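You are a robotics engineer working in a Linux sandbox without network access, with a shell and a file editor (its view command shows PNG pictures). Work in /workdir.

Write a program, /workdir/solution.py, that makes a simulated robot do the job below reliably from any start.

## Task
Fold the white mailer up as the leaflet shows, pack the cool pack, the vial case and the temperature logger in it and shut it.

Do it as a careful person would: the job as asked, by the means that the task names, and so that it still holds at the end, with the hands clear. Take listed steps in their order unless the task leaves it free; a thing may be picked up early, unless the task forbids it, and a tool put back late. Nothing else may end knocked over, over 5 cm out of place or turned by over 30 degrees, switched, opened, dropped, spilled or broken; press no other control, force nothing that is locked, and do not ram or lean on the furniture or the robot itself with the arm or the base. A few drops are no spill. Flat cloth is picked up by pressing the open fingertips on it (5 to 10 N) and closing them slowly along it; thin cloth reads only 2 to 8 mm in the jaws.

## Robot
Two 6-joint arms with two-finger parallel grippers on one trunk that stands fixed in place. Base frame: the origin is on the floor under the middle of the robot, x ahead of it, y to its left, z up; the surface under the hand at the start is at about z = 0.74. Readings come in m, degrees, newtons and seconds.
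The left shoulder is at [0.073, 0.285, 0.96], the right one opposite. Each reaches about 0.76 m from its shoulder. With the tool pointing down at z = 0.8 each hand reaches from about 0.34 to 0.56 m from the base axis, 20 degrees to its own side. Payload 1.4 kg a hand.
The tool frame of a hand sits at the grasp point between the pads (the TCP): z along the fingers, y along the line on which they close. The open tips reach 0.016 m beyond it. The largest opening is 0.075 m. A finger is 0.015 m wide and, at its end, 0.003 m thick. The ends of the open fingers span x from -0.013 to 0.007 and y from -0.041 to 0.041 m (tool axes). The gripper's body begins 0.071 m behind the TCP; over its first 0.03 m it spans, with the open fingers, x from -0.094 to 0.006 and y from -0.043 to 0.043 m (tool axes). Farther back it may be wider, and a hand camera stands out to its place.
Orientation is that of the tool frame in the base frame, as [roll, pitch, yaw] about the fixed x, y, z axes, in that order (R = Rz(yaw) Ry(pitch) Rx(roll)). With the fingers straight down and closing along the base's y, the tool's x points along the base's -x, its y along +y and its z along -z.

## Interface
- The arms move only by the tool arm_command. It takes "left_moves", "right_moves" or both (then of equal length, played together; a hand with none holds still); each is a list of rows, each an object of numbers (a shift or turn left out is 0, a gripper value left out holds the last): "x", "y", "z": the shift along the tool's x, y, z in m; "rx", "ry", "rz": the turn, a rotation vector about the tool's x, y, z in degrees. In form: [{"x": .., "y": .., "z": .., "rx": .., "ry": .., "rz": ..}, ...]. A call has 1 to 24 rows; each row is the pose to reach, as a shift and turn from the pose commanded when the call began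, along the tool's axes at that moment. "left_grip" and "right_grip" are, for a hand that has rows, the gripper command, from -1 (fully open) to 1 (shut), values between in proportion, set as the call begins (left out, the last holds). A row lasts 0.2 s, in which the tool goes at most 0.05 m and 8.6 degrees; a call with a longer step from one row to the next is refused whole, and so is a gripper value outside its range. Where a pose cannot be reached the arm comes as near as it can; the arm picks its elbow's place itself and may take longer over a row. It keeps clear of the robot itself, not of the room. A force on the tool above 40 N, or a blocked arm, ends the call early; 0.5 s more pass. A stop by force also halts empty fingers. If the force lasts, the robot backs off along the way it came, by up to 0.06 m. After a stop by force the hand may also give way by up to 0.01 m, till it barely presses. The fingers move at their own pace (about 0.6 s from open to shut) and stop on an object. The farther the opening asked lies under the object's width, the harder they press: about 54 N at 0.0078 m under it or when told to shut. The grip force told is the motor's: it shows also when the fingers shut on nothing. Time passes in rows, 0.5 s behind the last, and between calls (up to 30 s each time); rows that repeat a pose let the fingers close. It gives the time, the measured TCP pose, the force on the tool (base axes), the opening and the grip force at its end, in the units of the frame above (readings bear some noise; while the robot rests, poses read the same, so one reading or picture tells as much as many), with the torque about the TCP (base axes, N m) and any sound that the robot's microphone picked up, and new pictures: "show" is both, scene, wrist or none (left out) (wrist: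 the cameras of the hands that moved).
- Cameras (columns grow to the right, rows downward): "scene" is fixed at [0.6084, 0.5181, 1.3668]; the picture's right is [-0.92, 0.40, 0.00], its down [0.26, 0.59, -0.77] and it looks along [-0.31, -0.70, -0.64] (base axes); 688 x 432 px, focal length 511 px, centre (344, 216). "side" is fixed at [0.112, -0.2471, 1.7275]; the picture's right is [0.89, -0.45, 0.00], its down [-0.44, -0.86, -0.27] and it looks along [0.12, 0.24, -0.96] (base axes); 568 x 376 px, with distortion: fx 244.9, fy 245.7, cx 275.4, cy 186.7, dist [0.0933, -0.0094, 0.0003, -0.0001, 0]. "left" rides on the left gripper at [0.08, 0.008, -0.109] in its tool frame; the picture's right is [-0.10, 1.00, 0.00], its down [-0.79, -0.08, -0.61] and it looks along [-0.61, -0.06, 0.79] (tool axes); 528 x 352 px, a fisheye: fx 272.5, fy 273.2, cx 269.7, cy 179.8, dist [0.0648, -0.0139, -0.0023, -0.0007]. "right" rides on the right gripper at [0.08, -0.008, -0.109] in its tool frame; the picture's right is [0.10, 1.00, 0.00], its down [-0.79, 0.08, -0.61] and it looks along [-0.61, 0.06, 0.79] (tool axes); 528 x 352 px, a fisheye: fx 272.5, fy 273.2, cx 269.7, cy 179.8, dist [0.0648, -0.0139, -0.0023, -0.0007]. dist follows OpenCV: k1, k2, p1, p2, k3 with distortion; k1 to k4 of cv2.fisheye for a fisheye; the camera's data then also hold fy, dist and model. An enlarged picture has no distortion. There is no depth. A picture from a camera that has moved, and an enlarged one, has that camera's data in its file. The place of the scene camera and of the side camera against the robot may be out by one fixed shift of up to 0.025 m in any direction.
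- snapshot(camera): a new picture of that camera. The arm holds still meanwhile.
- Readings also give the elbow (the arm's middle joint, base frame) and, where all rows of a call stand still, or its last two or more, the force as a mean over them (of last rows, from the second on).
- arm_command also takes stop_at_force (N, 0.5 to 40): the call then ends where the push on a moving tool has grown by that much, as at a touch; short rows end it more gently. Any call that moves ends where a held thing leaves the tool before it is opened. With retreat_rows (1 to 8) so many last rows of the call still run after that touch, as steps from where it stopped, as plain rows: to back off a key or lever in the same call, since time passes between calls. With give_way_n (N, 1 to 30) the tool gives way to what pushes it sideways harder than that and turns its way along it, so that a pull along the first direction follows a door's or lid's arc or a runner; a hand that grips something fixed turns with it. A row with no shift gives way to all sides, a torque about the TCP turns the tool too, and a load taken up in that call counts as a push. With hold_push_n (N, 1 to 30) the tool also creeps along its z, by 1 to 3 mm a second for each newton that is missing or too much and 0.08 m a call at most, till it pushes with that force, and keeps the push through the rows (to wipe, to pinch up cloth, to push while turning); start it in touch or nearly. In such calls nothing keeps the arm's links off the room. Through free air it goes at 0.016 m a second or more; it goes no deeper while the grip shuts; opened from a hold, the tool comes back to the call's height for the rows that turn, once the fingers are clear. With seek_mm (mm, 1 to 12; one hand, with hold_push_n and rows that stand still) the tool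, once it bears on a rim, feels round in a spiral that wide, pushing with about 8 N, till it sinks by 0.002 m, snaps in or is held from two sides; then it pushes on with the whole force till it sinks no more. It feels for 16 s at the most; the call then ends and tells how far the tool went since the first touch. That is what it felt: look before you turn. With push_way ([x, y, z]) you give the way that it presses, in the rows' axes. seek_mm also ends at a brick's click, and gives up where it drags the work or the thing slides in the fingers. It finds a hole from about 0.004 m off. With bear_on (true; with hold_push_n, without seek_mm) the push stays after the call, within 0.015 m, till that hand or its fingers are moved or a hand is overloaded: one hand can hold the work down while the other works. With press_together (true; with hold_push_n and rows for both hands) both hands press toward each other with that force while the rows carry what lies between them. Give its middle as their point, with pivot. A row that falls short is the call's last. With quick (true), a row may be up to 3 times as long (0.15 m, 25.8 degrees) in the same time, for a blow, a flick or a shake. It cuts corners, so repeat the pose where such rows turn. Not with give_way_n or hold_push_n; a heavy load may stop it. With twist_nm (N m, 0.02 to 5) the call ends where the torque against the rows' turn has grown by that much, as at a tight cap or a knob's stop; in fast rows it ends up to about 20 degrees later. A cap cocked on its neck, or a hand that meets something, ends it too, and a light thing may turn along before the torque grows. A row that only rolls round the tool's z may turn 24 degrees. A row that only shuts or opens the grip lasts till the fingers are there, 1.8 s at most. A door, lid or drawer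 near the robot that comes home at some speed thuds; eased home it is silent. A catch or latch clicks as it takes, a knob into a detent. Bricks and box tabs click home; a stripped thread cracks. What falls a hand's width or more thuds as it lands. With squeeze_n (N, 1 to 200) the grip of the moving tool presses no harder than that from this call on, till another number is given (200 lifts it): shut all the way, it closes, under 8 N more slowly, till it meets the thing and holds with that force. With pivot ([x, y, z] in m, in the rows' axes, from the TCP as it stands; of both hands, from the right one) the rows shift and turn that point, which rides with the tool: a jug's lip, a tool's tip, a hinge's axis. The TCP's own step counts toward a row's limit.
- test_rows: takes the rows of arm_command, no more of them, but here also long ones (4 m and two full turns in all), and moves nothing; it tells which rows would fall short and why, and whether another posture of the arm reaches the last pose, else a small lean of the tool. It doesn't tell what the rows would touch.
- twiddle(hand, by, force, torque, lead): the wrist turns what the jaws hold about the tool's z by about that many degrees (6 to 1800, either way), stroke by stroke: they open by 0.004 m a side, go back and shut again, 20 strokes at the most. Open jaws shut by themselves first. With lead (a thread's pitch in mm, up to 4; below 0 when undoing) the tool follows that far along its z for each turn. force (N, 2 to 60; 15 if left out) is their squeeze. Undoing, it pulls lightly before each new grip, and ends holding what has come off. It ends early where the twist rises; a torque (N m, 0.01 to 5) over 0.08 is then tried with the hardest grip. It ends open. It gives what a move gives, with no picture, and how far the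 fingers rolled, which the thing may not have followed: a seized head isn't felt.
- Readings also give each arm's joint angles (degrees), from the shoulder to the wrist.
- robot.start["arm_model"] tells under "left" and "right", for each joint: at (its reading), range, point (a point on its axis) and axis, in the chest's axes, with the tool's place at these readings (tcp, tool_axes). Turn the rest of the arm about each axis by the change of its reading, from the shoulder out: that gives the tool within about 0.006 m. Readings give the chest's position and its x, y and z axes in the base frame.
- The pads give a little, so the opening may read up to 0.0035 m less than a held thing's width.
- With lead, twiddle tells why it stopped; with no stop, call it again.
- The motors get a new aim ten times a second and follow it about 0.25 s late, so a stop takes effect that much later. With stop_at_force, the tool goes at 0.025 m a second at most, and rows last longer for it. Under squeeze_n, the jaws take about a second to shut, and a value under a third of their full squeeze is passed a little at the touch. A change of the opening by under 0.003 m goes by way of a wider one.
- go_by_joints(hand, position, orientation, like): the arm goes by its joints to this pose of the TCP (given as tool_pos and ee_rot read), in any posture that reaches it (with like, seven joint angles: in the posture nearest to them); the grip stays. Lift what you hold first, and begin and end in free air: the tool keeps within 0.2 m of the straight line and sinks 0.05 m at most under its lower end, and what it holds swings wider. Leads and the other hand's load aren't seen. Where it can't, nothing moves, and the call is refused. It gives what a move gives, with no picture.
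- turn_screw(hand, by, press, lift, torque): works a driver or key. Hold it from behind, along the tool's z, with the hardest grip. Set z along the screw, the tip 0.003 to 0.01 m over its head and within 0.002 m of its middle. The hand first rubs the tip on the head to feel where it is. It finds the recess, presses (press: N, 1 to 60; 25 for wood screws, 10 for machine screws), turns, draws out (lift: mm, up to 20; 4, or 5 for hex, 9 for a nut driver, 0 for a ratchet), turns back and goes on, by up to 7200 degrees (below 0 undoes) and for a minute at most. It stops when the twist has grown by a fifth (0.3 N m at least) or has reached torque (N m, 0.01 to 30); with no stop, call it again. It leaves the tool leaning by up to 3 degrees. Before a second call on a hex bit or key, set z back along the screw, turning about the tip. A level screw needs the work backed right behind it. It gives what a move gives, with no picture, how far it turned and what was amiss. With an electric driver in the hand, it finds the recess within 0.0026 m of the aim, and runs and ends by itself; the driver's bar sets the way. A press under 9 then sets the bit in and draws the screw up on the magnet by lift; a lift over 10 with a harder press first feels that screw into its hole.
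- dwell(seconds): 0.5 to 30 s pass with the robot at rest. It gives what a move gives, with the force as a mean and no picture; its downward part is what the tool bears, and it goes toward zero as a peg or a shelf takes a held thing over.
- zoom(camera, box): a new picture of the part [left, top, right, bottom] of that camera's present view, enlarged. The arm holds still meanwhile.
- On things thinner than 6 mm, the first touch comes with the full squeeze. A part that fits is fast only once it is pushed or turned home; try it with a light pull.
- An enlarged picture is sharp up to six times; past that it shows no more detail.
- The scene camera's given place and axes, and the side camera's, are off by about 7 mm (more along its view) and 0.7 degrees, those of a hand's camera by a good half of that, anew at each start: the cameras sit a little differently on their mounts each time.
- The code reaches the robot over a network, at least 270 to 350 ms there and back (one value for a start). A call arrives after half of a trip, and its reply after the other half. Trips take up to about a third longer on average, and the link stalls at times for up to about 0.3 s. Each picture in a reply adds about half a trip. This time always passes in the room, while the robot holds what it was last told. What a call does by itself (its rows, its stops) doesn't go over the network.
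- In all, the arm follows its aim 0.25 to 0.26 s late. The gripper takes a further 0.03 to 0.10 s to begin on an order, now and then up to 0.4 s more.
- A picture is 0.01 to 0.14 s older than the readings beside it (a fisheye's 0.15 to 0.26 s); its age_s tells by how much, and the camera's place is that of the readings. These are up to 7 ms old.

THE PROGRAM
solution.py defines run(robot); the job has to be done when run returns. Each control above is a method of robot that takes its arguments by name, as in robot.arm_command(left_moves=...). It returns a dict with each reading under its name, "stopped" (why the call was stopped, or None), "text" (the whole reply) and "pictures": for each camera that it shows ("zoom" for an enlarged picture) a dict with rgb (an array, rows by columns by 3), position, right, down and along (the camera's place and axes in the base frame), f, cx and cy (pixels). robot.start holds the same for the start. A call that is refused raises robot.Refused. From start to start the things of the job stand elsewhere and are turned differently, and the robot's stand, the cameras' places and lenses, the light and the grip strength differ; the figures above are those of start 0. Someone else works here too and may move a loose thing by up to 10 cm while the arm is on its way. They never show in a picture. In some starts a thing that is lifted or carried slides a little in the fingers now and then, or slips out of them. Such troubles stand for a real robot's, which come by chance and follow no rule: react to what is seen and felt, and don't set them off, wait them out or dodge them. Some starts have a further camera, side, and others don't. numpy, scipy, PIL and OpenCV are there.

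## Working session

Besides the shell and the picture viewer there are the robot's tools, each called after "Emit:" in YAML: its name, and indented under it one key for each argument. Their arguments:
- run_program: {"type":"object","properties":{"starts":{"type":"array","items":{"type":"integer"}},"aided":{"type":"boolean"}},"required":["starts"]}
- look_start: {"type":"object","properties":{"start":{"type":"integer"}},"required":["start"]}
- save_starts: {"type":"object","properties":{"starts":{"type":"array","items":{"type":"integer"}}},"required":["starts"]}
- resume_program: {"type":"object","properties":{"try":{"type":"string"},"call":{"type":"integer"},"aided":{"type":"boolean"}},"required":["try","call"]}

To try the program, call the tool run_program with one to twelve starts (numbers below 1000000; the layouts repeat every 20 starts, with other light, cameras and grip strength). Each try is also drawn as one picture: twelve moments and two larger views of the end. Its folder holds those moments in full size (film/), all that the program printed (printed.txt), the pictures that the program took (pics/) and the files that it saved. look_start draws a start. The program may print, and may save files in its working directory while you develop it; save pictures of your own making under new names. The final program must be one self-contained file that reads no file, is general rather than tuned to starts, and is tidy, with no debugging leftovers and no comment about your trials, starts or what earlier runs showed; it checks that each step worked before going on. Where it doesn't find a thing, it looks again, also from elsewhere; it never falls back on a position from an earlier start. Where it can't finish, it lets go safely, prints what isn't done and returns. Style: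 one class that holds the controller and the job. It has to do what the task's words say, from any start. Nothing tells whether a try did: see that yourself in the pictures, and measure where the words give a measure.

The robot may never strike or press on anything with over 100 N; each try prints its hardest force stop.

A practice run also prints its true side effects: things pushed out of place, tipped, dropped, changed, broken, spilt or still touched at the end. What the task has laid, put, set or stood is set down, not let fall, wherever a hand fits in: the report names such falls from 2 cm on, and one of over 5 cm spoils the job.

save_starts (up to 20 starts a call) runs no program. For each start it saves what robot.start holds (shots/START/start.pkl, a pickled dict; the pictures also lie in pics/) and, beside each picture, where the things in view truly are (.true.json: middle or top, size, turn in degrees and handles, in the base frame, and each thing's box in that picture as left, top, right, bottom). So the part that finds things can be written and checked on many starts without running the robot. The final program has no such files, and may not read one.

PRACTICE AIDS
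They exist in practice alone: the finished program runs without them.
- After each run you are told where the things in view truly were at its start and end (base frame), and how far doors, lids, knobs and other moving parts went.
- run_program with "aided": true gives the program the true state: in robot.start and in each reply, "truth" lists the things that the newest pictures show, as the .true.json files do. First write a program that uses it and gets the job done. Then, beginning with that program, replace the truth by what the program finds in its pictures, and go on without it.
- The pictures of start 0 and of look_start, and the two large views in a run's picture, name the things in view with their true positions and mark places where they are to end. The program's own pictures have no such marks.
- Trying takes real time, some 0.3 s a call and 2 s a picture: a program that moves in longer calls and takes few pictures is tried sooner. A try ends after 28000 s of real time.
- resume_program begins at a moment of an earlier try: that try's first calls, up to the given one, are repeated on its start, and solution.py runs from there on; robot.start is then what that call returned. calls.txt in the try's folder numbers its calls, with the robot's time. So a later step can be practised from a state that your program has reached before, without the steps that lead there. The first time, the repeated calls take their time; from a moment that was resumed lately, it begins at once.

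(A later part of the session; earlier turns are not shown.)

View /workdir/v/sheet0.jpg

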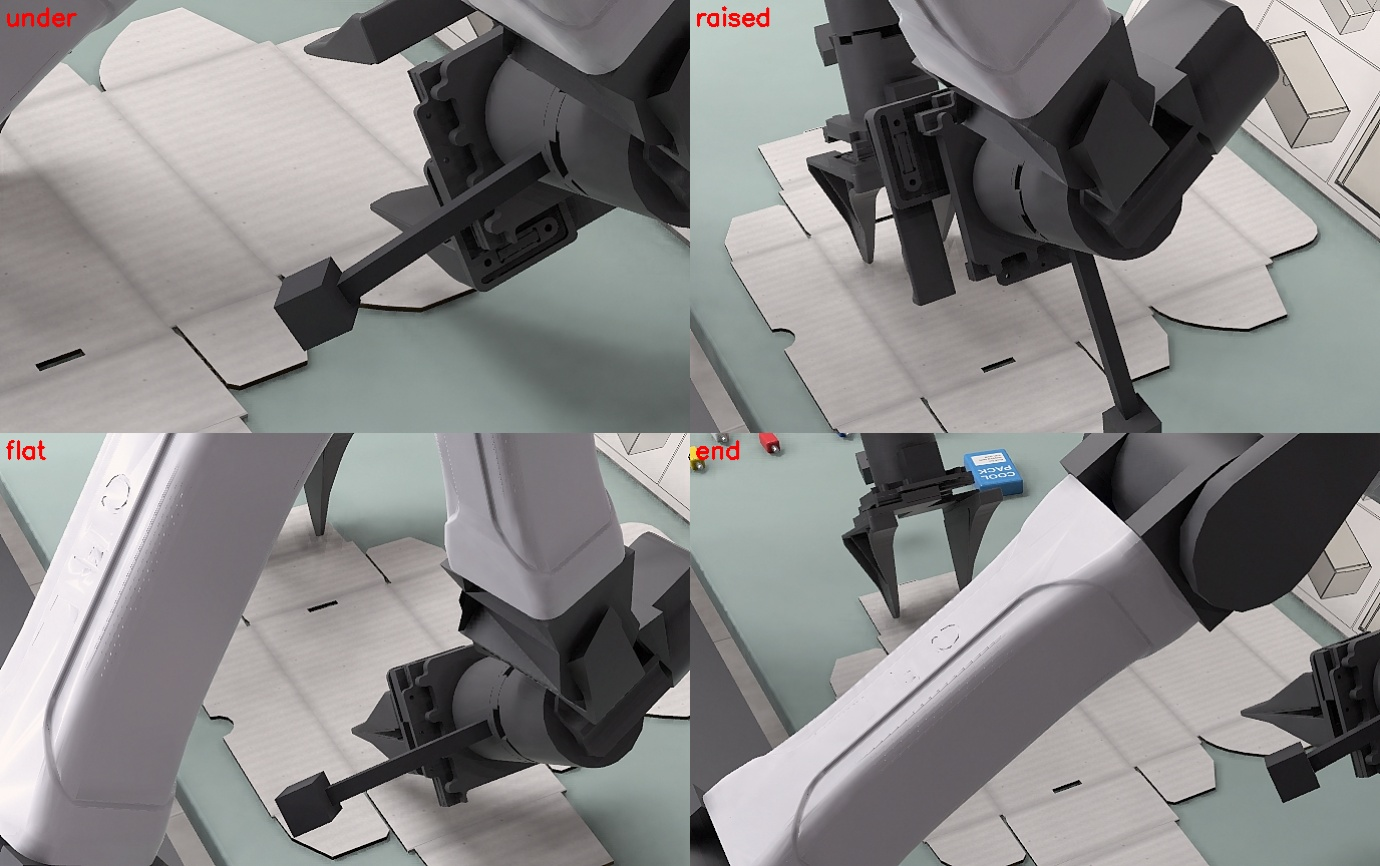

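```bash
cd /workdir && ls && cat dev.py && cat job.py && cat solution.py
```

```text
__pycache__
body.py
cal9.pkl
calib.py
cam.py
dev.py
fake.py
geo.py
job.py
kin.py
kpfit.py
last.sh
model.py
pics
poses.json
q1.py
rect.py
runs
shots
solution.py
start0
t1.py
t2.py
t3.py
t4.py
t5.py
t6.py
t7.py
t8.py
t9.py
top.py
v
x9.pkl
import numpy as np, cv2, pickle, json, sys
from calib import *
import body
np.set_printoptions(precision=1,suppress=True,linewidth=200)
H=('left','right')
TIP=np.array([-1,0,16.])
SHORT={'front wall':'F','back wall':'B','lid':'lid','tuck flap':'tuck'}
for s_ in ('left','right'):
    for n,k in (('front ear','fe'),('back ear','be'),('outer wall','o'),('wall top','t'),('inner wall','i'),('lid wing','w')): SHORT[s_+' '+n]=s_[0].upper()+k
KP=np.array([80,80,80,10,10,10.])
FLEX=np.array([.03,.03,.03,.13,.13,.13])
class Dev:
    def __init__(s,robot,start=9,state=None):
        s.robot=robot; s.r=robot.start; s.out=open('log.txt','w'); s.n=0; s.ims=[]
        st=pickle.load(open(f'/workdir/shots/{start}/start.pkl','rb')); s.sc=st['pictures']['scene']
        X=pickle.load(open(f'/workdir/x{start}.pkl','rb'))
        s.arm={h:Arm(st['arm_model'][h],h) for h in H}
        for h in H: s.arm[h].x=X[h]
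        s.q={h:joints(s.r,h) for h in H}
        x,y,a=json.load(open('/workdir/poses.json'))[str(start)]
        s.F=T([x,y,0.74],rz(np.degrees(a))); s.sc=moved(s.sc,fit_cam(s.sc,(x,y,a))[0])
        s.ang={}; s.w={h:s.r[h+'_gripper_width']*1000 for h in H}
        s.f={h:np.zeros(3) for h in H}; s.at={h:TIP for h in H}; s.qn=dict(s.q); s.data=[]
        if state: s.q,s.qn,s.f,s.at,s.F,s.w=pickle.load(open(state,'rb'))
    def log(s,*a): print(*a,file=s.out,flush=True)
    def P(s,p,R,at=TIP):
        R=s.F[:3,:3]@R
        return T(s.F[:3,:3]@np.array(p)/1000+s.F[:3,3]-R@np.array(at)/1000,R)
    def aim(s,h): return s.arm[h].true(s.qn[h])
    def load(s,h,q,f):
        M,P,A,_=s.arm[h].K.chain(q+s.arm[h].x[:6]); c=M[:3,:3]@s.at[h]/1000+M[:3,3]
        return np.cross(A,c-P)@(s.F[:3,:3]@f)/KP*(1+FLEX)
    def now(s,h): q=joints(s.r,h); return s.arm[h].true(q-FLEX*(s.q[h]-q))
    def where(s,h,at=None):
        if at is None: at=s.at[h]
        M=np.linalg.inv(s.F)@s.now(h); return M[:3,3]*1000+M[:3,:3]@at
    def go(s,step=0.03,turn=7,hold=0,**kw):
        tg={h:kw.pop(h) for h in H if h in kw}
        tg={h:(v if isinstance(v,list) else [v]) for h,v in tg.items()}
        tg={h:[(g if isinstance(g,tuple) else (g,(0,0,0))) for g in v] for h,v in tg.items()}
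        path={h:[] for h in tg}; cur={h:(s.aim(h),s.f[h]) for h in tg}
        for k in range(max(map(len,tg.values()))):
            nx={h:v[min(k,len(v)-1)] for h,v in tg.items()}
            nx={h:(g,np.array(f,float)) for h,(g,f) in nx.items()}
            n=1
            for h in tg:
                d=diff(cur[h][0],nx[h][0]); df=np.linalg.norm(cur[h][1]-nx[h][1])
                n=max(n,int(np.ceil((np.linalg.norm(d[:3])+4*df)/1000/step)),int(np.ceil((np.linalg.norm(d[3:])+1.3*df)/turn)))
            for h in tg: path[h]+=[(interp(cur[h][0],nx[h][0],(i+1)/n),cur[h][1]+(nx[h][1]-cur[h][1])*(i+1)/n) for i in range(n)]
            cur=nx
        Q={}; QN={}
        for h in tg:
            path[h]+=[cur[h]]*hold; q=s.qn[h]; Q[h]=[]; QN[h]=[]; a=s.arm[h]
            for G,f in path[h]:
                q,e=a.solve(G,q); qc=q+s.load(h,q,f)
                if e>1e-3 or np.any(qc<a.K.lim[:,0]) or np.any(qc>a.K.lim[:,1]):
                    s.log('LIMIT',h,np.degrees(qc),e); qc=np.clip(qc,a.K.lim[:,0]+0.01,a.K.lim[:,1]-0.01)
                Q[h].append(qc); QN[h].append(q)
        N=len(Q[h])
        for k in H:
            if k+'_grip' in kw: s.w[k]=(1-kw[k+'_grip'])*37.5
        g=min(body.gap(*[body.arm_spheres(s.arm[k].K,Q[k][i] if k in Q else s.q[k],k,s.w[k]) for k in H]) for i in range(N))
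        if g<0.008: s.log('GAP',round(g*1000))
        g=min(body.platform_gap(body.arm_spheres(s.arm[k].K,q,k,s.w[k])) for k in Q for q in Q[k])
        if g<0.008: s.log('PLATFORM',round(g*1000))
        for i in range(0,N,24):
            a={}
            for h in tg:
                K=s.arm[h].K; A=np.linalg.inv(K.fk(s.q[h])); a[h+'_moves']=[]
                for q in Q[h][i:i+24]:
                    D=A@K.fk(q); a[h+'_moves'].append(dict(zip(('x','y','z','rx','ry','rz'),map(float,np.r_[D[:3,3],np.degrees(rlog(D[:3,:3]))]))))
            s.r=s.robot.arm_command(**a,**kw); s.n+=1
            for h in tg:
                s.q[h]=Q[h][i:i+24][-1]; s.qn[h]=QN[h][i:i+24][-1]; s.f[h]=path[h][i:i+24][-1][1]
            for h in H: s.data.append((h,s.q[h],joints(s.r,h),s.r[h+'_wrist_force'],s.r[h+'_ft_torque']))
            extra=[k+': '+str(v) for k,v in s.r.items() if not (k in('t','text','stopped','truth','pictures') or k.startswith(('left_','right_','chest')) or 'allow a turn' in k or 'stops so far' in k)]
            if extra: s.log('  NOTE',extra)
            if s.r['stopped'] or any('reach' in e for e in extra):
                s.log('  STOP',s.r['stopped'])
                for h in tg: s.q[h]=s.qn[h]=joints(s.r,h); s.f[h]=np.zeros(3)
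                break
        return s.r
    def to(s,h,G,n=2,**kw):
        s.go(**{h:G},hold=1,**kw)
        for _ in range(n):
            E=G@np.linalg.inv(s.now(h))
            if np.linalg.norm(diff(G,s.now(h))[:3])<0.7: break
            A=s.aim(h); A[:3,3]+=(G[:3,3]-s.now(h)[:3,3])*0.8; s.go(**{h:A},hold=1)
    def grip(s,**g):
        s.go(**{h:(s.aim(h),s.f[h]) for h in g},hold=2,**{h+'_grip':float(np.clip(1-2*w/75,-1,1)) for h,w in g.items()})
    def angles(s,r=None):
        out={}
        for t in (r or s.r).get('truth',[]):
            if 'now' in t: out[SHORT[t['name'][13:]]]=t['now']
            elif t['name']=='white mailer':
                c=np.linalg.inv(s.F)@np.r_[t['centre'],1]; out['pos']=[round(c[0]*1000),round(c[1]*1000),round(c[2]*1000),round(t['yaw']+90-np.degrees(np.arctan2(s.F[1,0],s.F[0,0]))),t['tilt']]
        s.ang=out
        return ' '.join(f'{k}={v}' for k,v in sorted(out.items()) if k=='pos' or abs(v)>0.5)
    def refit(s):
        P=[];Q=[]; PV={'front wall':(-51.5,0),'back wall':(51.5,0),'left outer wall':(0,93.4),'right outer wall':(0,-93.4)}
        for t in s.r['truth']:
            if t['name']=='white mailer': P.append((0,0));Q.append(t['centre'][:2]); yaw=np.radians(t['yaw']+90)
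            if t['name'][13:] in PV: P.append(PV[t['name'][13:]]);Q.append(t['pivot'][:2])
        if not P: return
        P=np.array(P)/1000;Q=np.array(Q); p=P-P.mean(0); q=Q-Q.mean(0)
        if len(P)>2: yaw=np.arctan2((p[:,0]*q[:,1]-p[:,1]*q[:,0]).sum(),(p*q).sum())
        R=rz(np.degrees(yaw)); s.F=T(np.r_[Q.mean(0)-R[:2,:2]@P.mean(0),0.74],R)
    def show(s,name,hands=H,at=None):
        s.log(s.n,name,'|',*[f'{h[0]} {s.where(h,at)} e{diff(s.aim(h),s.now(h))[:3]} f{np.array(s.r[h+"_wrist_force"])}' for h in hands],'|',s.angles())
    def pic(s,name,c=(30,0,30),size=130,cam='scene'):
        if cam=='scene':
            q=project(s.sc,(s.F@np.r_[np.array(c)/1000,1])[:3]); w=size; hh=size*0.628
            r=s.robot.zoom(camera='scene',box=[float(max(0,q[0]-w)),float(max(0,q[1]-hh)),float(q[0]+w),float(q[1]+hh)]); im=r['pictures']['zoom']['rgb']
        else:
            r=s.robot.snapshot(camera=cam); im=cv2.resize(r['pictures'][cam]['rgb'],(688,432))
        s.n+=1
        im=np.clip((im[:,:,::-1]/255.)**0.8*255,0,255).astype(np.uint8).copy()
        cv2.putText(im,name,(5,25),0,0.8,(0,0,255),2); s.ims.append(im)
        s.log(s.n,'PIC',name,s.angles(r))
        s.sheet()
    def sheet(s):
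        for j in range(0,len(s.ims),12):
            I=s.ims[j:j+12]; k=2 if len(I)<=4 else 3
            I=[cv2.resize(i,(1380//k,866//k),interpolation=cv2.INTER_AREA) for i in I]
            while len(I)%k: I.append(0*I[0])
            cv2.imwrite('sheet%d.jpg'%(j//12),np.vstack([np.hstack(I[i:i+k]) for i in range(0,len(I),k)]))
    def save(s): pickle.dump((s.q,s.qn,s.f,s.at,s.F,s.w),open('state.pkl','wb')); pickle.dump(s.data,open('data.pkl','wb')); s.log('calls',s.n)
from dev import *
SG={'left':1,'right':-1}; OTHER={'left':'right','right':'left'}
def cs(a): return np.cos(np.radians(a)),np.sin(np.radians(a))
class Job(Dev):
    def W(s,h,p,z,x,f=(0,0,0),finger=None,w=None):
        """waypoint in own-side coordinates (v>0 is the hand's side); finger = direction of the finger whose pad edge is placed"""
        m=np.array([1,SG[h],1]); R=ori(m*z,m*x); w=s.w[h] if w is None else w
        s.at[h]=np.array([-1,0 if finger is None else np.sign(R[:,1]@(m*finger))*w/2,16])
        return s.P(m*p,R,s.at[h]),m*np.array(f,float)
    def mv(s,h,*W,w=None,**kw):
        if w is not None: kw[h+'_grip']=float(np.clip(1-2*w/75,-1,1))
        return s.go(**{h:list(W)},**kw)
    def press(s,h,u,v,f=18,t=25,w=75):
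        z,x=(0,-cs(t)[1],-cs(t)[0]),(0,1,0)
        s.mv(h,s.W(h,(u,v,70),z,x),w=w)
        s.mv(h,s.W(h,(u,v,12),z,x),s.W(h,(u,v,4),z,x),s.W(h,(u,v,4),z,x,(0,0,-f)),hold=1); s.show('press',[h])
    def lift(s,h,dz=70):
        G=s.aim(h); U=G.copy(); U[2,3]+=dz/1000; s.mv(h,G,U)
    def pry_wing(s,h):
        z,x=(0.1,-0.14,-1),(-1,0,0); W=lambda v,w,f=(0,0,0): s.W(h,(170,v,w),z,x,f,finger=(0,1,0),w=75)
        s.mv(h,W(142,60),w=75); s.to(h,W(140,8)[0])
        s.mv(h,W(139,1,(0,0,-2)),hold=1); s.show('down',[h])
        s.mv(h,W(132,1,(0,-2,-2)),W(132,0.5,(0,-4.5,-2)),step=0.005,hold=1); s.show('push',[h])
        E=lambda a: W(82.3+50*cs(a)[0],1+50*cs(a)[1],(0,-4.5*cs(a)[0],3-4.5*cs(a)[1]))
        s.mv(h,E(15),E(30),E(42),step=0.05,turn=8.5); s.show('lift',[h])
        s.mv(h,W(150,35)); s.show('free',[h])
    def raise_back(s,h):
        def W(a,v,r=118,n=2,f=0,push=0):
            c,n_=cs(a)
            return s.W(h,(51.5+r*c-n*n_,v,n*c+r*n_),(0.1*c,-0.88,-0.45),(-c,0,-n_),(-f*n_,-push,f*c),finger=(n_,0,-c),w=75)
        s.mv(h,W(0,150,n=35),w=75); s.to(h,W(0,140,n=8)[0])
        s.mv(h,W(0,138,n=3,f=-1.5),hold=1); s.show('down',[h])
        s.mv(h,W(0,125,n=3,f=-1.5,push=2),W(0,112,n=4,push=2),step=0.006); s.show('in',[h])
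        s.mv(h,W(8,100,f=2,push=2),W(16,90,f=2,push=1),step=0.01); s.show('in',[h]); s.pic('under',(150,-80,30),90)
        s.mv(h,*[W(a,85,f=2) for a in range(25,96,10)],hold=1); s.show('raised',[h]); s.pic('raised',(50,-50,80),130)
        s.mv(h,*[W(a,85) for a in range(85,34,-10)],W(35,165)); s.show('out',[h])
    def flatten_back(s,h,top=163):
        def W(a,v=70,r=100,f=0,n=5):
            c,n_=cs(a)
            return s.W(h,(51.5+r*c+n*n_,v,1.5-n*c+r*n_),(-0.15*n_,-0.83,-0.55),(-1,0,0),(-f*n_,0,f*c))
        s.mv(h,W(28,165),w=0,hold=3)
        s.mv(h,W(28),*[W(a,f=2) for a in np.linspace(40,top,13)],hold=2); s.show('flat',[h]); s.pic('flat',(-20,0,30),130)
        s.mv(h,*[W(a) for a in np.linspace(top,70,10)],W(70,170),hold=1); s.show('out',[h])
import sys; sys.path.insert(0,'/workdir')
from job import *
def run(robot):
    d=Job(robot)
    d.mv('right',d.W('right',(100,200,150),(0,0,-1),(-1,0,0)))
    d.press('left',112,45)
    d.pry_wing('right')
    d.lift('left'); d.refit(); d.press('left',-5,40,w=50)
    d.raise_back('right')
    d.lift('left'); d.refit(); d.press('left',0,165,t=35,w=60)
    d.flatten_back('right'); d.pic('end',(20,0,60),150)
    d.save()
```

```bash
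cd /workdir && cat kin.py calib.py body.py model.py cam.py fake.py last.sh
```

```text
import numpy as np
from scipy.spatial.transform import Rotation as Rot
def rv(v): return Rot.from_rotvec(v).as_matrix()
def rlog(R): return Rot.from_matrix(R).as_rotvec()
def T(p,R):
    M=np.eye(4); M[:3,:3]=R; M[:3,3]=p; return M
def axrot(a,t):
    K=np.array([[0,-a[2],a[1]],[a[2],0,-a[0]],[-a[1],a[0],0]])
    return np.eye(3)+np.sin(t)*K+(1-np.cos(t))*K@K
IDX=[0,1,3,4,5,6]
class Kin:
    def __init__(s,m):
        s.q0=np.radians(m['at'])[IDX]; s.lim=np.radians(m['range'])[IDX]
        s.pt=np.array(m['point'])[IDX]+[0,0,0.96]; s.ax=np.array(m['axis'])[IDX]; s.ax/=np.linalg.norm(s.ax,axis=1)[:,None]
        s.T0=T(np.array(m['tcp'])+[0,0,0.96],Rot.from_matrix(np.array(m['tool_axes']).T).as_matrix())
    def chain(s,q):
        M=np.eye(4); P=[];A=[];Ms=[]
        for p,a,d in zip(s.pt,s.ax,q-s.q0):
            P.append(M[:3,:3]@p+M[:3,3]); A.append(M[:3,:3]@a)
            R=axrot(a,d); M=M@T(p-R@p,R); Ms.append(M)
        return M@s.T0,np.array(P),np.array(A),Ms
    def fk(s,q): return s.chain(q)[0]
    def jac(s,q):
        M,P,A,_=s.chain(q)
        return M,np.vstack([np.cross(A,M[:3,3]-P).T,A.T])
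    def ik(s,G,q=None,clip=False):
        q=(s.q0 if q is None else q).copy()
        for _ in range(60):
            M,J=s.jac(q); e=np.r_[G[:3,3]-M[:3,3],rlog(G[:3,:3]@M[:3,:3].T)*0.2]; J[3:]*=0.2
            if np.linalg.norm(e)<1e-5: break
            d=np.linalg.solve(J.T@J+1e-5*np.eye(6),J.T@e); q+=d*min(1,0.3/np.abs(d).max())
            q[2]=max(q[2],0.5)
            if clip: q=np.clip(q,s.lim[:,0],s.lim[:,1])
        return q,np.linalg.norm(e)
def ori(z,x):
    z=np.array(z,float); z/=np.linalg.norm(z); x=np.array(x,float); x-=z*(x@z); x/=np.linalg.norm(x)
    return np.stack([x,np.cross(z,x),z],1)
DOWN=np.diag([-1.,1,-1])
def rz(d): return axrot([0,0,1],np.radians(d))
def ry(d): return axrot([0,1,0],np.radians(d))
def rx(d): return axrot([1,0,0],np.radians(d))
def read(r,h): return T(r[h+'_tool_pos'],Rot.from_euler('xyz',r[h+'_ee_rot'],degrees=True).as_matrix())
def joints(r,h): return np.radians(r[h+'_joint angles'])[IDX]
def interp(A,B,t): return T(A[:3,3]+(B[:3,3]-A[:3,3])*t,A[:3,:3]@rv(rlog(A[:3,:3].T@B[:3,:3])*t))
def diff(A,B): return np.r_[(B[:3,3]-A[:3,3])*1000,np.degrees(rlog(B[:3,:3]@A[:3,:3].T))]
import numpy as np
from kin import *
from model import *
from scipy.optimize import least_squares
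def camT(p): return T(p['position'],Rot.from_matrix(np.array([p['right'],p['down'],p['along']]).T).as_matrix())
MOUNT={'left':T([0.0803,0.008,-0.1095],rv(np.radians([-28.44,-31.37,91.76]))),'right':T([0.0803,-0.0078,-0.109],rv(np.radians([-30.55,-27.71,81.08])))}
def tips(w): return np.array([[0.0055,-w/2-0.0015,0.015],[0.0055,w/2+0.0015,0.015]])
class Arm:
    def __init__(s,m,h):
        s.K=Kin(m); s.h=h; s.x=np.zeros(18)
    def mount(s): return MOUNT[s.h]@T(s.x[12:15],rv(s.x[15:18]))
    def sag(s,q):
        M,P,A,_=s.K.chain(q); c=M[:3,:3]@[-0.04,0,-0.11]+M[:3,3]
        t=np.array([A[j]@np.cross(c-P[j],[0,0,-1.]) for j in range(6)])
        return t*[0,0.012,0.012,0.085,0.06,0]
    def true(s,q): return T(s.x[6:9],rv(s.x[9:12]))@s.K.fk(q+s.x[:6]+s.sag(q))
    def solve(s,G,q):
        q1,e=s.K.ik(np.linalg.inv(T(s.x[6:9],rv(s.x[9:12])))@G,q+s.x[:6])
        return q1-s.x[:6]-s.sag(q1-s.x[:6]),e
PRIOR=np.r_[[0.01]*3,[0.04]*3,[0.003]*3,[0.006]*3,0.003,0.003,0.006,[0.007]*3]
def fit_arm(arm,obs,tipobs):
    def f(x):
        arm.x=x; out=[x/PRIOR]; Cm=arm.mount()
        for q,o,L in obs:
            C=arm.true(q)@Cm
            out.append(L@np.r_[C[:3,3]-o[:3,3],rlog(C[:3,:3]@o[:3,:3].T)])
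        for w,v in tipobs:
            Y=(tips(w)-Cm[:3,3])@Cm[:3,:3]; Y/=np.linalg.norm(Y,axis=1)[:,None]
            out.append((Y-v).ravel()/0.001)
        return np.concatenate(out)
    r=least_squares(f,arm.x,x_scale=PRIOR); arm.x=r.x
    return r.cost
def whiten(C): return np.linalg.inv(np.linalg.cholesky(C*0.2+np.diag([0.8e-3**2]*3+[0.003**2]*3)))
import numpy as np
from kin import *
def seg(a,b,r,n): return np.c_[np.linspace(a,b,n),np.full(n,r)]
def finger_pts(w,fine=True):
    P=[]
    for d in ([0,4,9,15,21,28,36,44,52,60,68,76,83] if fine else [0,15,28,44,58,70,83]):
        th=np.interp(d,[0,28,68],[3,7,24]); x0=np.interp(d,[0,50,60,70],[-8,-53,-70,-95]); x1=np.interp(d,[0,30],[5,7])
        for x in np.linspace(x0,x1,max(2,int((x1-x0)/(9 if fine else 16))+2)):
            for s in (-1,1):
                P.append([x,s*(w/2+th),16-d]); P.append([x,s*w/2,16-d])
    return np.array(P)/1000
def hand_spheres(h,w):
    F=finger_pts(w,False); S=[np.c_[F,np.zeros(len(F))]]
    for x in (-0.082,-0.044,-0.006): S.append(seg([x,-0.034,-0.080],[x,0.034,-0.080],0.013,5))
    S.append(seg([-0.044,0,-0.11],[-0.044,0,-0.17],0.032,4))
    S.append(seg([-0.08,0,-0.11],[-0.08,0,-0.115],0.02,1))
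    y=0.008 if h=='left' else -0.008
    S.append(seg([-0.02,0,-0.135],[0.085,y,-0.122],0.008,8)); S.append([[0.089,y,-0.121,0.022]])
    return np.vstack(S)
def arm_spheres(K,q,h,w):
    M,P,A,Ms=K.chain(q); S=hand_spheres(h,w); S[:,:3]=S[:,:3]@M[:3,:3].T+M[:3,3]
    c=M[:3,:3]@[-0.0433,0,-0.1668]+M[:3,3]
    up=np.cross(A[2],P[3]-P[2]); up/=np.linalg.norm(up); up*=np.sign(up[2])
    L=[seg(P[1],P[2],0.042,8),seg(P[2]+up*0.055,P[3],0.036,9),seg(P[3]-A[3]*0.02,P[3]+A[3]*0.02,0.038,2),seg(P[3],c,0.033,3),seg(c,c+(P[4]-c)/np.linalg.norm(P[4]-c)*0.06,0.033,3)]
    return np.vstack([S]+L)
def gap(A,B):
    return (np.linalg.norm(A[:,None,:3]-B[None,:,:3],axis=2)-A[:,None,3]-B[None,:,3]).min()
def platform_gap(S):
    S=S[np.r_[0:len(S)-25,len(S)-12:len(S)]]
    return (np.linalg.norm(np.maximum(0,np.maximum([-0.14,-0.43,0.80]-S[:,:3],S[:,:3]-[0.15,0.43,0.855])),axis=1)-S[:,3]).min()
import numpy as np, cv2
from scipy.spatial.transform import Rotation as Rot
from cam import project
HALF=[(-110,0),]
def outline():
    notch=[(-110+10.5*np.cos(a),10.5*np.sin(a)) for a in np.radians([0,30,60,90])]
    h=notch+[(-110,91),(-108.5,91),(-107,113),(-93,138),(-59,138),(-55,134.5),(-55,91),(-51.5,91),(-51.5,93.4),(-52.7,100),(-52.7,153.5),(-48.3,153.5),(-48,159),(-45.7,216.5),(-10,216.5),(-8,219.5),
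      (8,219.5),(10,216.5),(45.7,216.5),(48,159),(48.3,153.5),(52.7,153.5),(52.7,100),(51.5,93.4),(51.5,91),(55,91),(55,134.5),(59,138),(93,138),(107,113),(108.5,91),(110.4,91),(110.4,83),(113.5,83),(114.5,90),(119,100),(127,110),(138,120),(155.5,132.5),(186.5,132.5),(204,83),(210.5,83),(210.5,78),(241,78)]
    h+=[(241+22*np.sin(a),56+22*np.cos(a)) for a in np.radians([22.5,45,67.5,90])]
    h=np.array(h); return np.vstack([h,(h*[1,-1])[::-1][:-1]])/1000
OUT=outline()
def edge_samples(poly,step=0.006,minlen=0.012):
    P=[];N=[];I=[]
    area=np.sum(poly[:,0]*np.roll(poly[:,1],-1)-poly[:,1]*np.roll(poly[:,0],-1))
    for i,(a,b) in enumerate(zip(poly,np.roll(poly,-1,0))):
        L=np.linalg.norm(b-a)
        if L<minlen: continue
        d=(b-a)/L; n=np.array([d[1],-d[0]])*np.sign(area)
        for s in np.linspace(0.003,L-0.003,max(2,int(L/step))): P.append(a+d*s);N.append(n);I.append(i)
    return np.array(P),np.array(N),np.array(I)
EP,EN,EI=edge_samples(OUT)
def to_world(pose,P,z=0.743):
    x,y,a=pose; c,s=np.cos(a),np.sin(a)
    return np.stack([x+c*P[...,0]-s*P[...,1],y+s*P[...,0]+c*P[...,1],0*P[...,0]+z],-1)
def moved(p,d):
    q=dict(p); R=Rot.from_rotvec(d[3:]).as_matrix()
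    q['position']=np.asarray(p['position'])+d[:3]
    for k in ('right','down','along'): q[k]=R@p[k]
    return q
def cardness(rgb):
    f=cv2.GaussianBlur(rgb.astype(np.float32),(0,0),0.7)
    return np.log(f[...,0]+8)
def sample(im,q):
    q=q.astype(np.float32)
    return cv2.remap(im,q[...,0].reshape(-1,q.shape[-2]),q[...,1].reshape(-1,q.shape[-2]),cv2.INTER_LINEAR,borderMode=cv2.BORDER_REPLICATE).reshape(q.shape[:-1]+im.shape[2:])
def fit_cam(p,pose,coarse=True,prior=(0.02,0.1)):
    rgb=p['rgb']; H,W=rgb.shape[:2]
    X=to_world(pose,EP); X2=to_world(pose,EP+EN*0.001)
    im=cardness(rgb)
    dark=cv2.morphologyEx((cv2.GaussianBlur(rgb,(0,0),1).max(2)<0.0+np.percentile(rgb[...,1],90)*0.42).astype(np.uint8),cv2.MORPH_OPEN,np.ones((7,7)))
    dark=cv2.dilate(dark,np.ones((5,5))).astype(np.float32)
    d=np.zeros(6)
    def qn(d):
        c=moved(p,d); q=project(c,X); t=project(c,to_world(pose,EP+EN[:,::-1]*[1,-1]*0.001))-q
        n=t[:,::-1]*[1,-1]; n/=np.linalg.norm(n,axis=1)[:,None]
        n*=np.sign(np.sum(n*(project(c,X2)-q),1))[:,None]
        return q,n
    if coarse:
        sm=cv2.GaussianBlur(im,(0,0),2.0); best=(-1e9,)
        g=np.arange(-45,46,3.)*p['f']/272; G=np.stack(np.meshgrid(g,g),-1).reshape(-1,2)
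        for yaw in np.radians(np.arange(-8,9,2)):
            dd=np.r_[0,0,0,np.asarray(p['along'])*yaw]; q,n=qn(dd)
            Q=q[None]+G[:,None]
            ok=(Q[...,0]>3)&(Q[...,0]<W-4)&(Q[...,1]>3)&(Q[...,1]<H-4)&(sample(dark,Q)<0.5)
            s=(np.clip(sample(sm,Q-3*n)-sample(sm,Q+3*n),-0.2,0.25)*ok).sum(1); k=s.argmax()
            if s[k]>best[0]: best=(s[k],yaw,G[k])
        d[3:]=np.asarray(p['along'])*best[1]-np.asarray(p['down'])*best[2][0]/p['f']+np.asarray(p['right'])*best[2][1]/p['f']
    for it,r in enumerate([10,8,6,4,3,3,2,2]):
        q,n=qn(d); s=np.arange(-r-1,r+1.01,0.5)
        Q=q[:,None]+n[:,None]*s[None,:,None]
        v=sample(np.exp(im),Q); g=(v[:,:-2]-v[:,2:])/v.max(1)[:,None]; k=g[:,1:-1].argmax(1)+1; i=np.arange(len(k))
        a,b,c=g[i,k-1],g[i,k],g[i,k+1]
        off=s[k+1]+0.5*np.clip(0.5*(a-c)/(a-2*b+c-1e-9),-1,1)
        ok=(b>0.04)&(q[:,0]>3)&(q[:,0]<W-4)&(q[:,1]>3)&(q[:,1]<H-4)&(sample(dark,Q).max(1)<0.5)
        J=np.stack([np.sum((project(moved(p,d+np.eye(6)[j]*1e-5),X)-q)*n,1)/1e-5 for j in range(6)],1)
        st=np.zeros(6); L=np.diag([1/prior[0]**2]*3+[1/prior[1]**2]*3)*4
        for _ in range(5):
            e=off-J@st; w=ok/(1+(e/(r*0.25))**2)**2
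            st=np.linalg.solve((J.T*w)@J+L,(J.T*w)@off-L@d)
        d+=st
    e=off-J@st; inl=ok&(abs(e)<1)
    return d,inl,e,np.linalg.inv((J.T*w)@J+L)
def draw(p,pose,scale=2):
    im=cv2.resize(p['rgb'][:,:,::-1],None,fx=scale,fy=scale,interpolation=cv2.INTER_CUBIC)
    P,_,_=edge_samples(OUT,0.004,0.006)
    for q in project(p,to_world(pose,P)): cv2.circle(im,tuple(np.round((q+0.5)*scale-0.5).astype(int)),1,(0,0,255),-1)
    return im
def rays(p,q):
    q=np.asarray(q,float); x=(q[...,0]-p['cx'])/p['f']; y=(q[...,1]-p['cy'])/p.get('fy',p['f'])
    m=p.get('model')
    if m=='fisheye':
        td=np.hypot(x,y)+1e-12; th=td.copy(); k=p['dist']
        for _ in range(12): th=td/(1+k[0]*th**2+k[1]*th**4+k[2]*th**6+k[3]*th**8)
        v=np.stack([x/td*np.sin(th),y/td*np.sin(th),np.cos(th)],-1)
    else:
        v=np.stack([x,y,0*x+1],-1); v/=np.linalg.norm(v,axis=-1,keepdims=True)
    return v
def find_tip(p,guess):
    x0,y0=int(guess[0])-32,int(guess[1])-25
    g=cv2.resize(p['rgb'][y0:y0+60,x0:x0+64,1].astype(np.float32),None,fx=4,fy=4,interpolation=cv2.INTER_CUBIC)
    lo=np.percentile(g[-40:],15); hi=np.percentile(g[:60],30)
    for _ in range(2):
        m=cv2.morphologyEx((g<(lo+hi)/2).astype(np.uint8),cv2.MORPH_OPEN,cv2.getStructuringElement(2,(9,9)))
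        n,lab=cv2.connectedComponents(m); k=np.bincount(lab[-1],minlength=2)[1:].argmax()+1
        ys,xs=np.nonzero(lab==k); top=ys.min(); x=xs[ys<top+10].mean()
        hi=np.median(g[max(0,top-20):max(1,top-8),int(x)-8:int(x)+8]); lo=np.median(g[top+10:top+24,int(x)-4:int(x)+4])
    return np.array([x0+(x+0.5)/4-0.5,y0+top/4-0.5])
import numpy as np, cv2
def project(p,X):
    X=np.asarray(X,float)
    R=np.array([p['right'],p['down'],p['along']],float)
    Y=(X-np.asarray(p['position']))@R.T
    x=Y[...,0]/Y[...,2]; y=Y[...,1]/Y[...,2]
    m=p.get('model')
    if m=='fisheye':
        r=np.hypot(Y[...,0],Y[...,1])+1e-12; th=np.arctan2(r,Y[...,2]); k=p['dist']
        td=th*(1+k[0]*th**2+k[1]*th**4+k[2]*th**6+k[3]*th**8)
        x=Y[...,0]/r*td; y=Y[...,1]/r*td
    elif m=='radial':
        k1,k2,p1,p2,k3=p['dist']; r2=x*x+y*y; s=1+k1*r2+k2*r2**2+k3*r2**3
        x,y=x*s+2*p1*x*y+p2*(r2+2*x*x), y*s+p1*(r2+2*y*y)+2*p2*x*y
    return np.stack([p['f']*x+p['cx'],p.get('fy',p['f'])*y+p['cy']],-1)
# offline dry run of an experiment: checks limits and gaps
import sys,pickle,importlib,os; sys.path.insert(0,'/workdir')
from dev import *
class Fake:
    class Refused(Exception): pass
    def __init__(s,start=9):
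        s.start=pickle.load(open(f'/workdir/shots/{start}/start.pkl','rb')); s.K={h:Kin(s.start['arm_model'][h]) for h in H}; s.q={h:joints(s.start,h) for h in H}; s.r={k:v for k,v in s.start.items()}; s.r['stopped']=None
        s.r={k:v for k,v in s.r.items() if k.startswith(('left_','right_','stopped'))}; s.r['truth']=[]
    def arm_command(s,**a):
        for h in H:
            if h+'_moves' in a:
                M=s.K[h].fk(s.q[h])
                for m in a[h+'_moves']: s.q[h],e=s.K[h].ik(M@T([m['x'],m['y'],m['z']],rv(np.radians([m['rx'],m['ry'],m['rz']]))),s.q[h])
                s.r[h+'_joint angles']=list(np.insert(np.degrees(s.q[h]),2,0))
        return dict(s.r)
    def zoom(s,**a): return dict(pictures=dict(zoom=dict(rgb=np.zeros((432,688,3),np.uint8))))
    def snapshot(s,camera): return dict(pictures={camera:dict(rgb=np.zeros((432,688,3),np.uint8))})
    def dwell(s,**a): return dict(s.r)
if __name__=='__main__':
    os.makedirs('/tmp/fk',exist_ok=True); os.chdir('/tmp/fk')
    import dev; oi=dev.Dev.__init__
    def ni(s,robot,*a,**k):
        oi(s,robot,*a,**k); robot.q=dict(s.q)
    dev.Dev.__init__=ni
    import solution; solution.run(Fake())
    L=open('log.txt').read().split('\n')
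    seen={}
    for i,l in enumerate(L):
        if l.startswith(('LIMIT','GAP','PLAT')): seen[l[:3],next((x[:20] for x in L[i:] if x[:1].isdigit()),'')]=l
    for k in list(seen)[:8]: print(k[1],'>>',seen[k][:70])
    print(L[-2])
#!/bin/bash
D=$(ls -d /workdir/runs/* | sort -V | tail -1); echo $D; cat $D/log.txt | cut -c1-230; for f in $D/sheet*.jpg; do cp $f /workdir/v/; done; tail -n 8 $D/printed.txt
```

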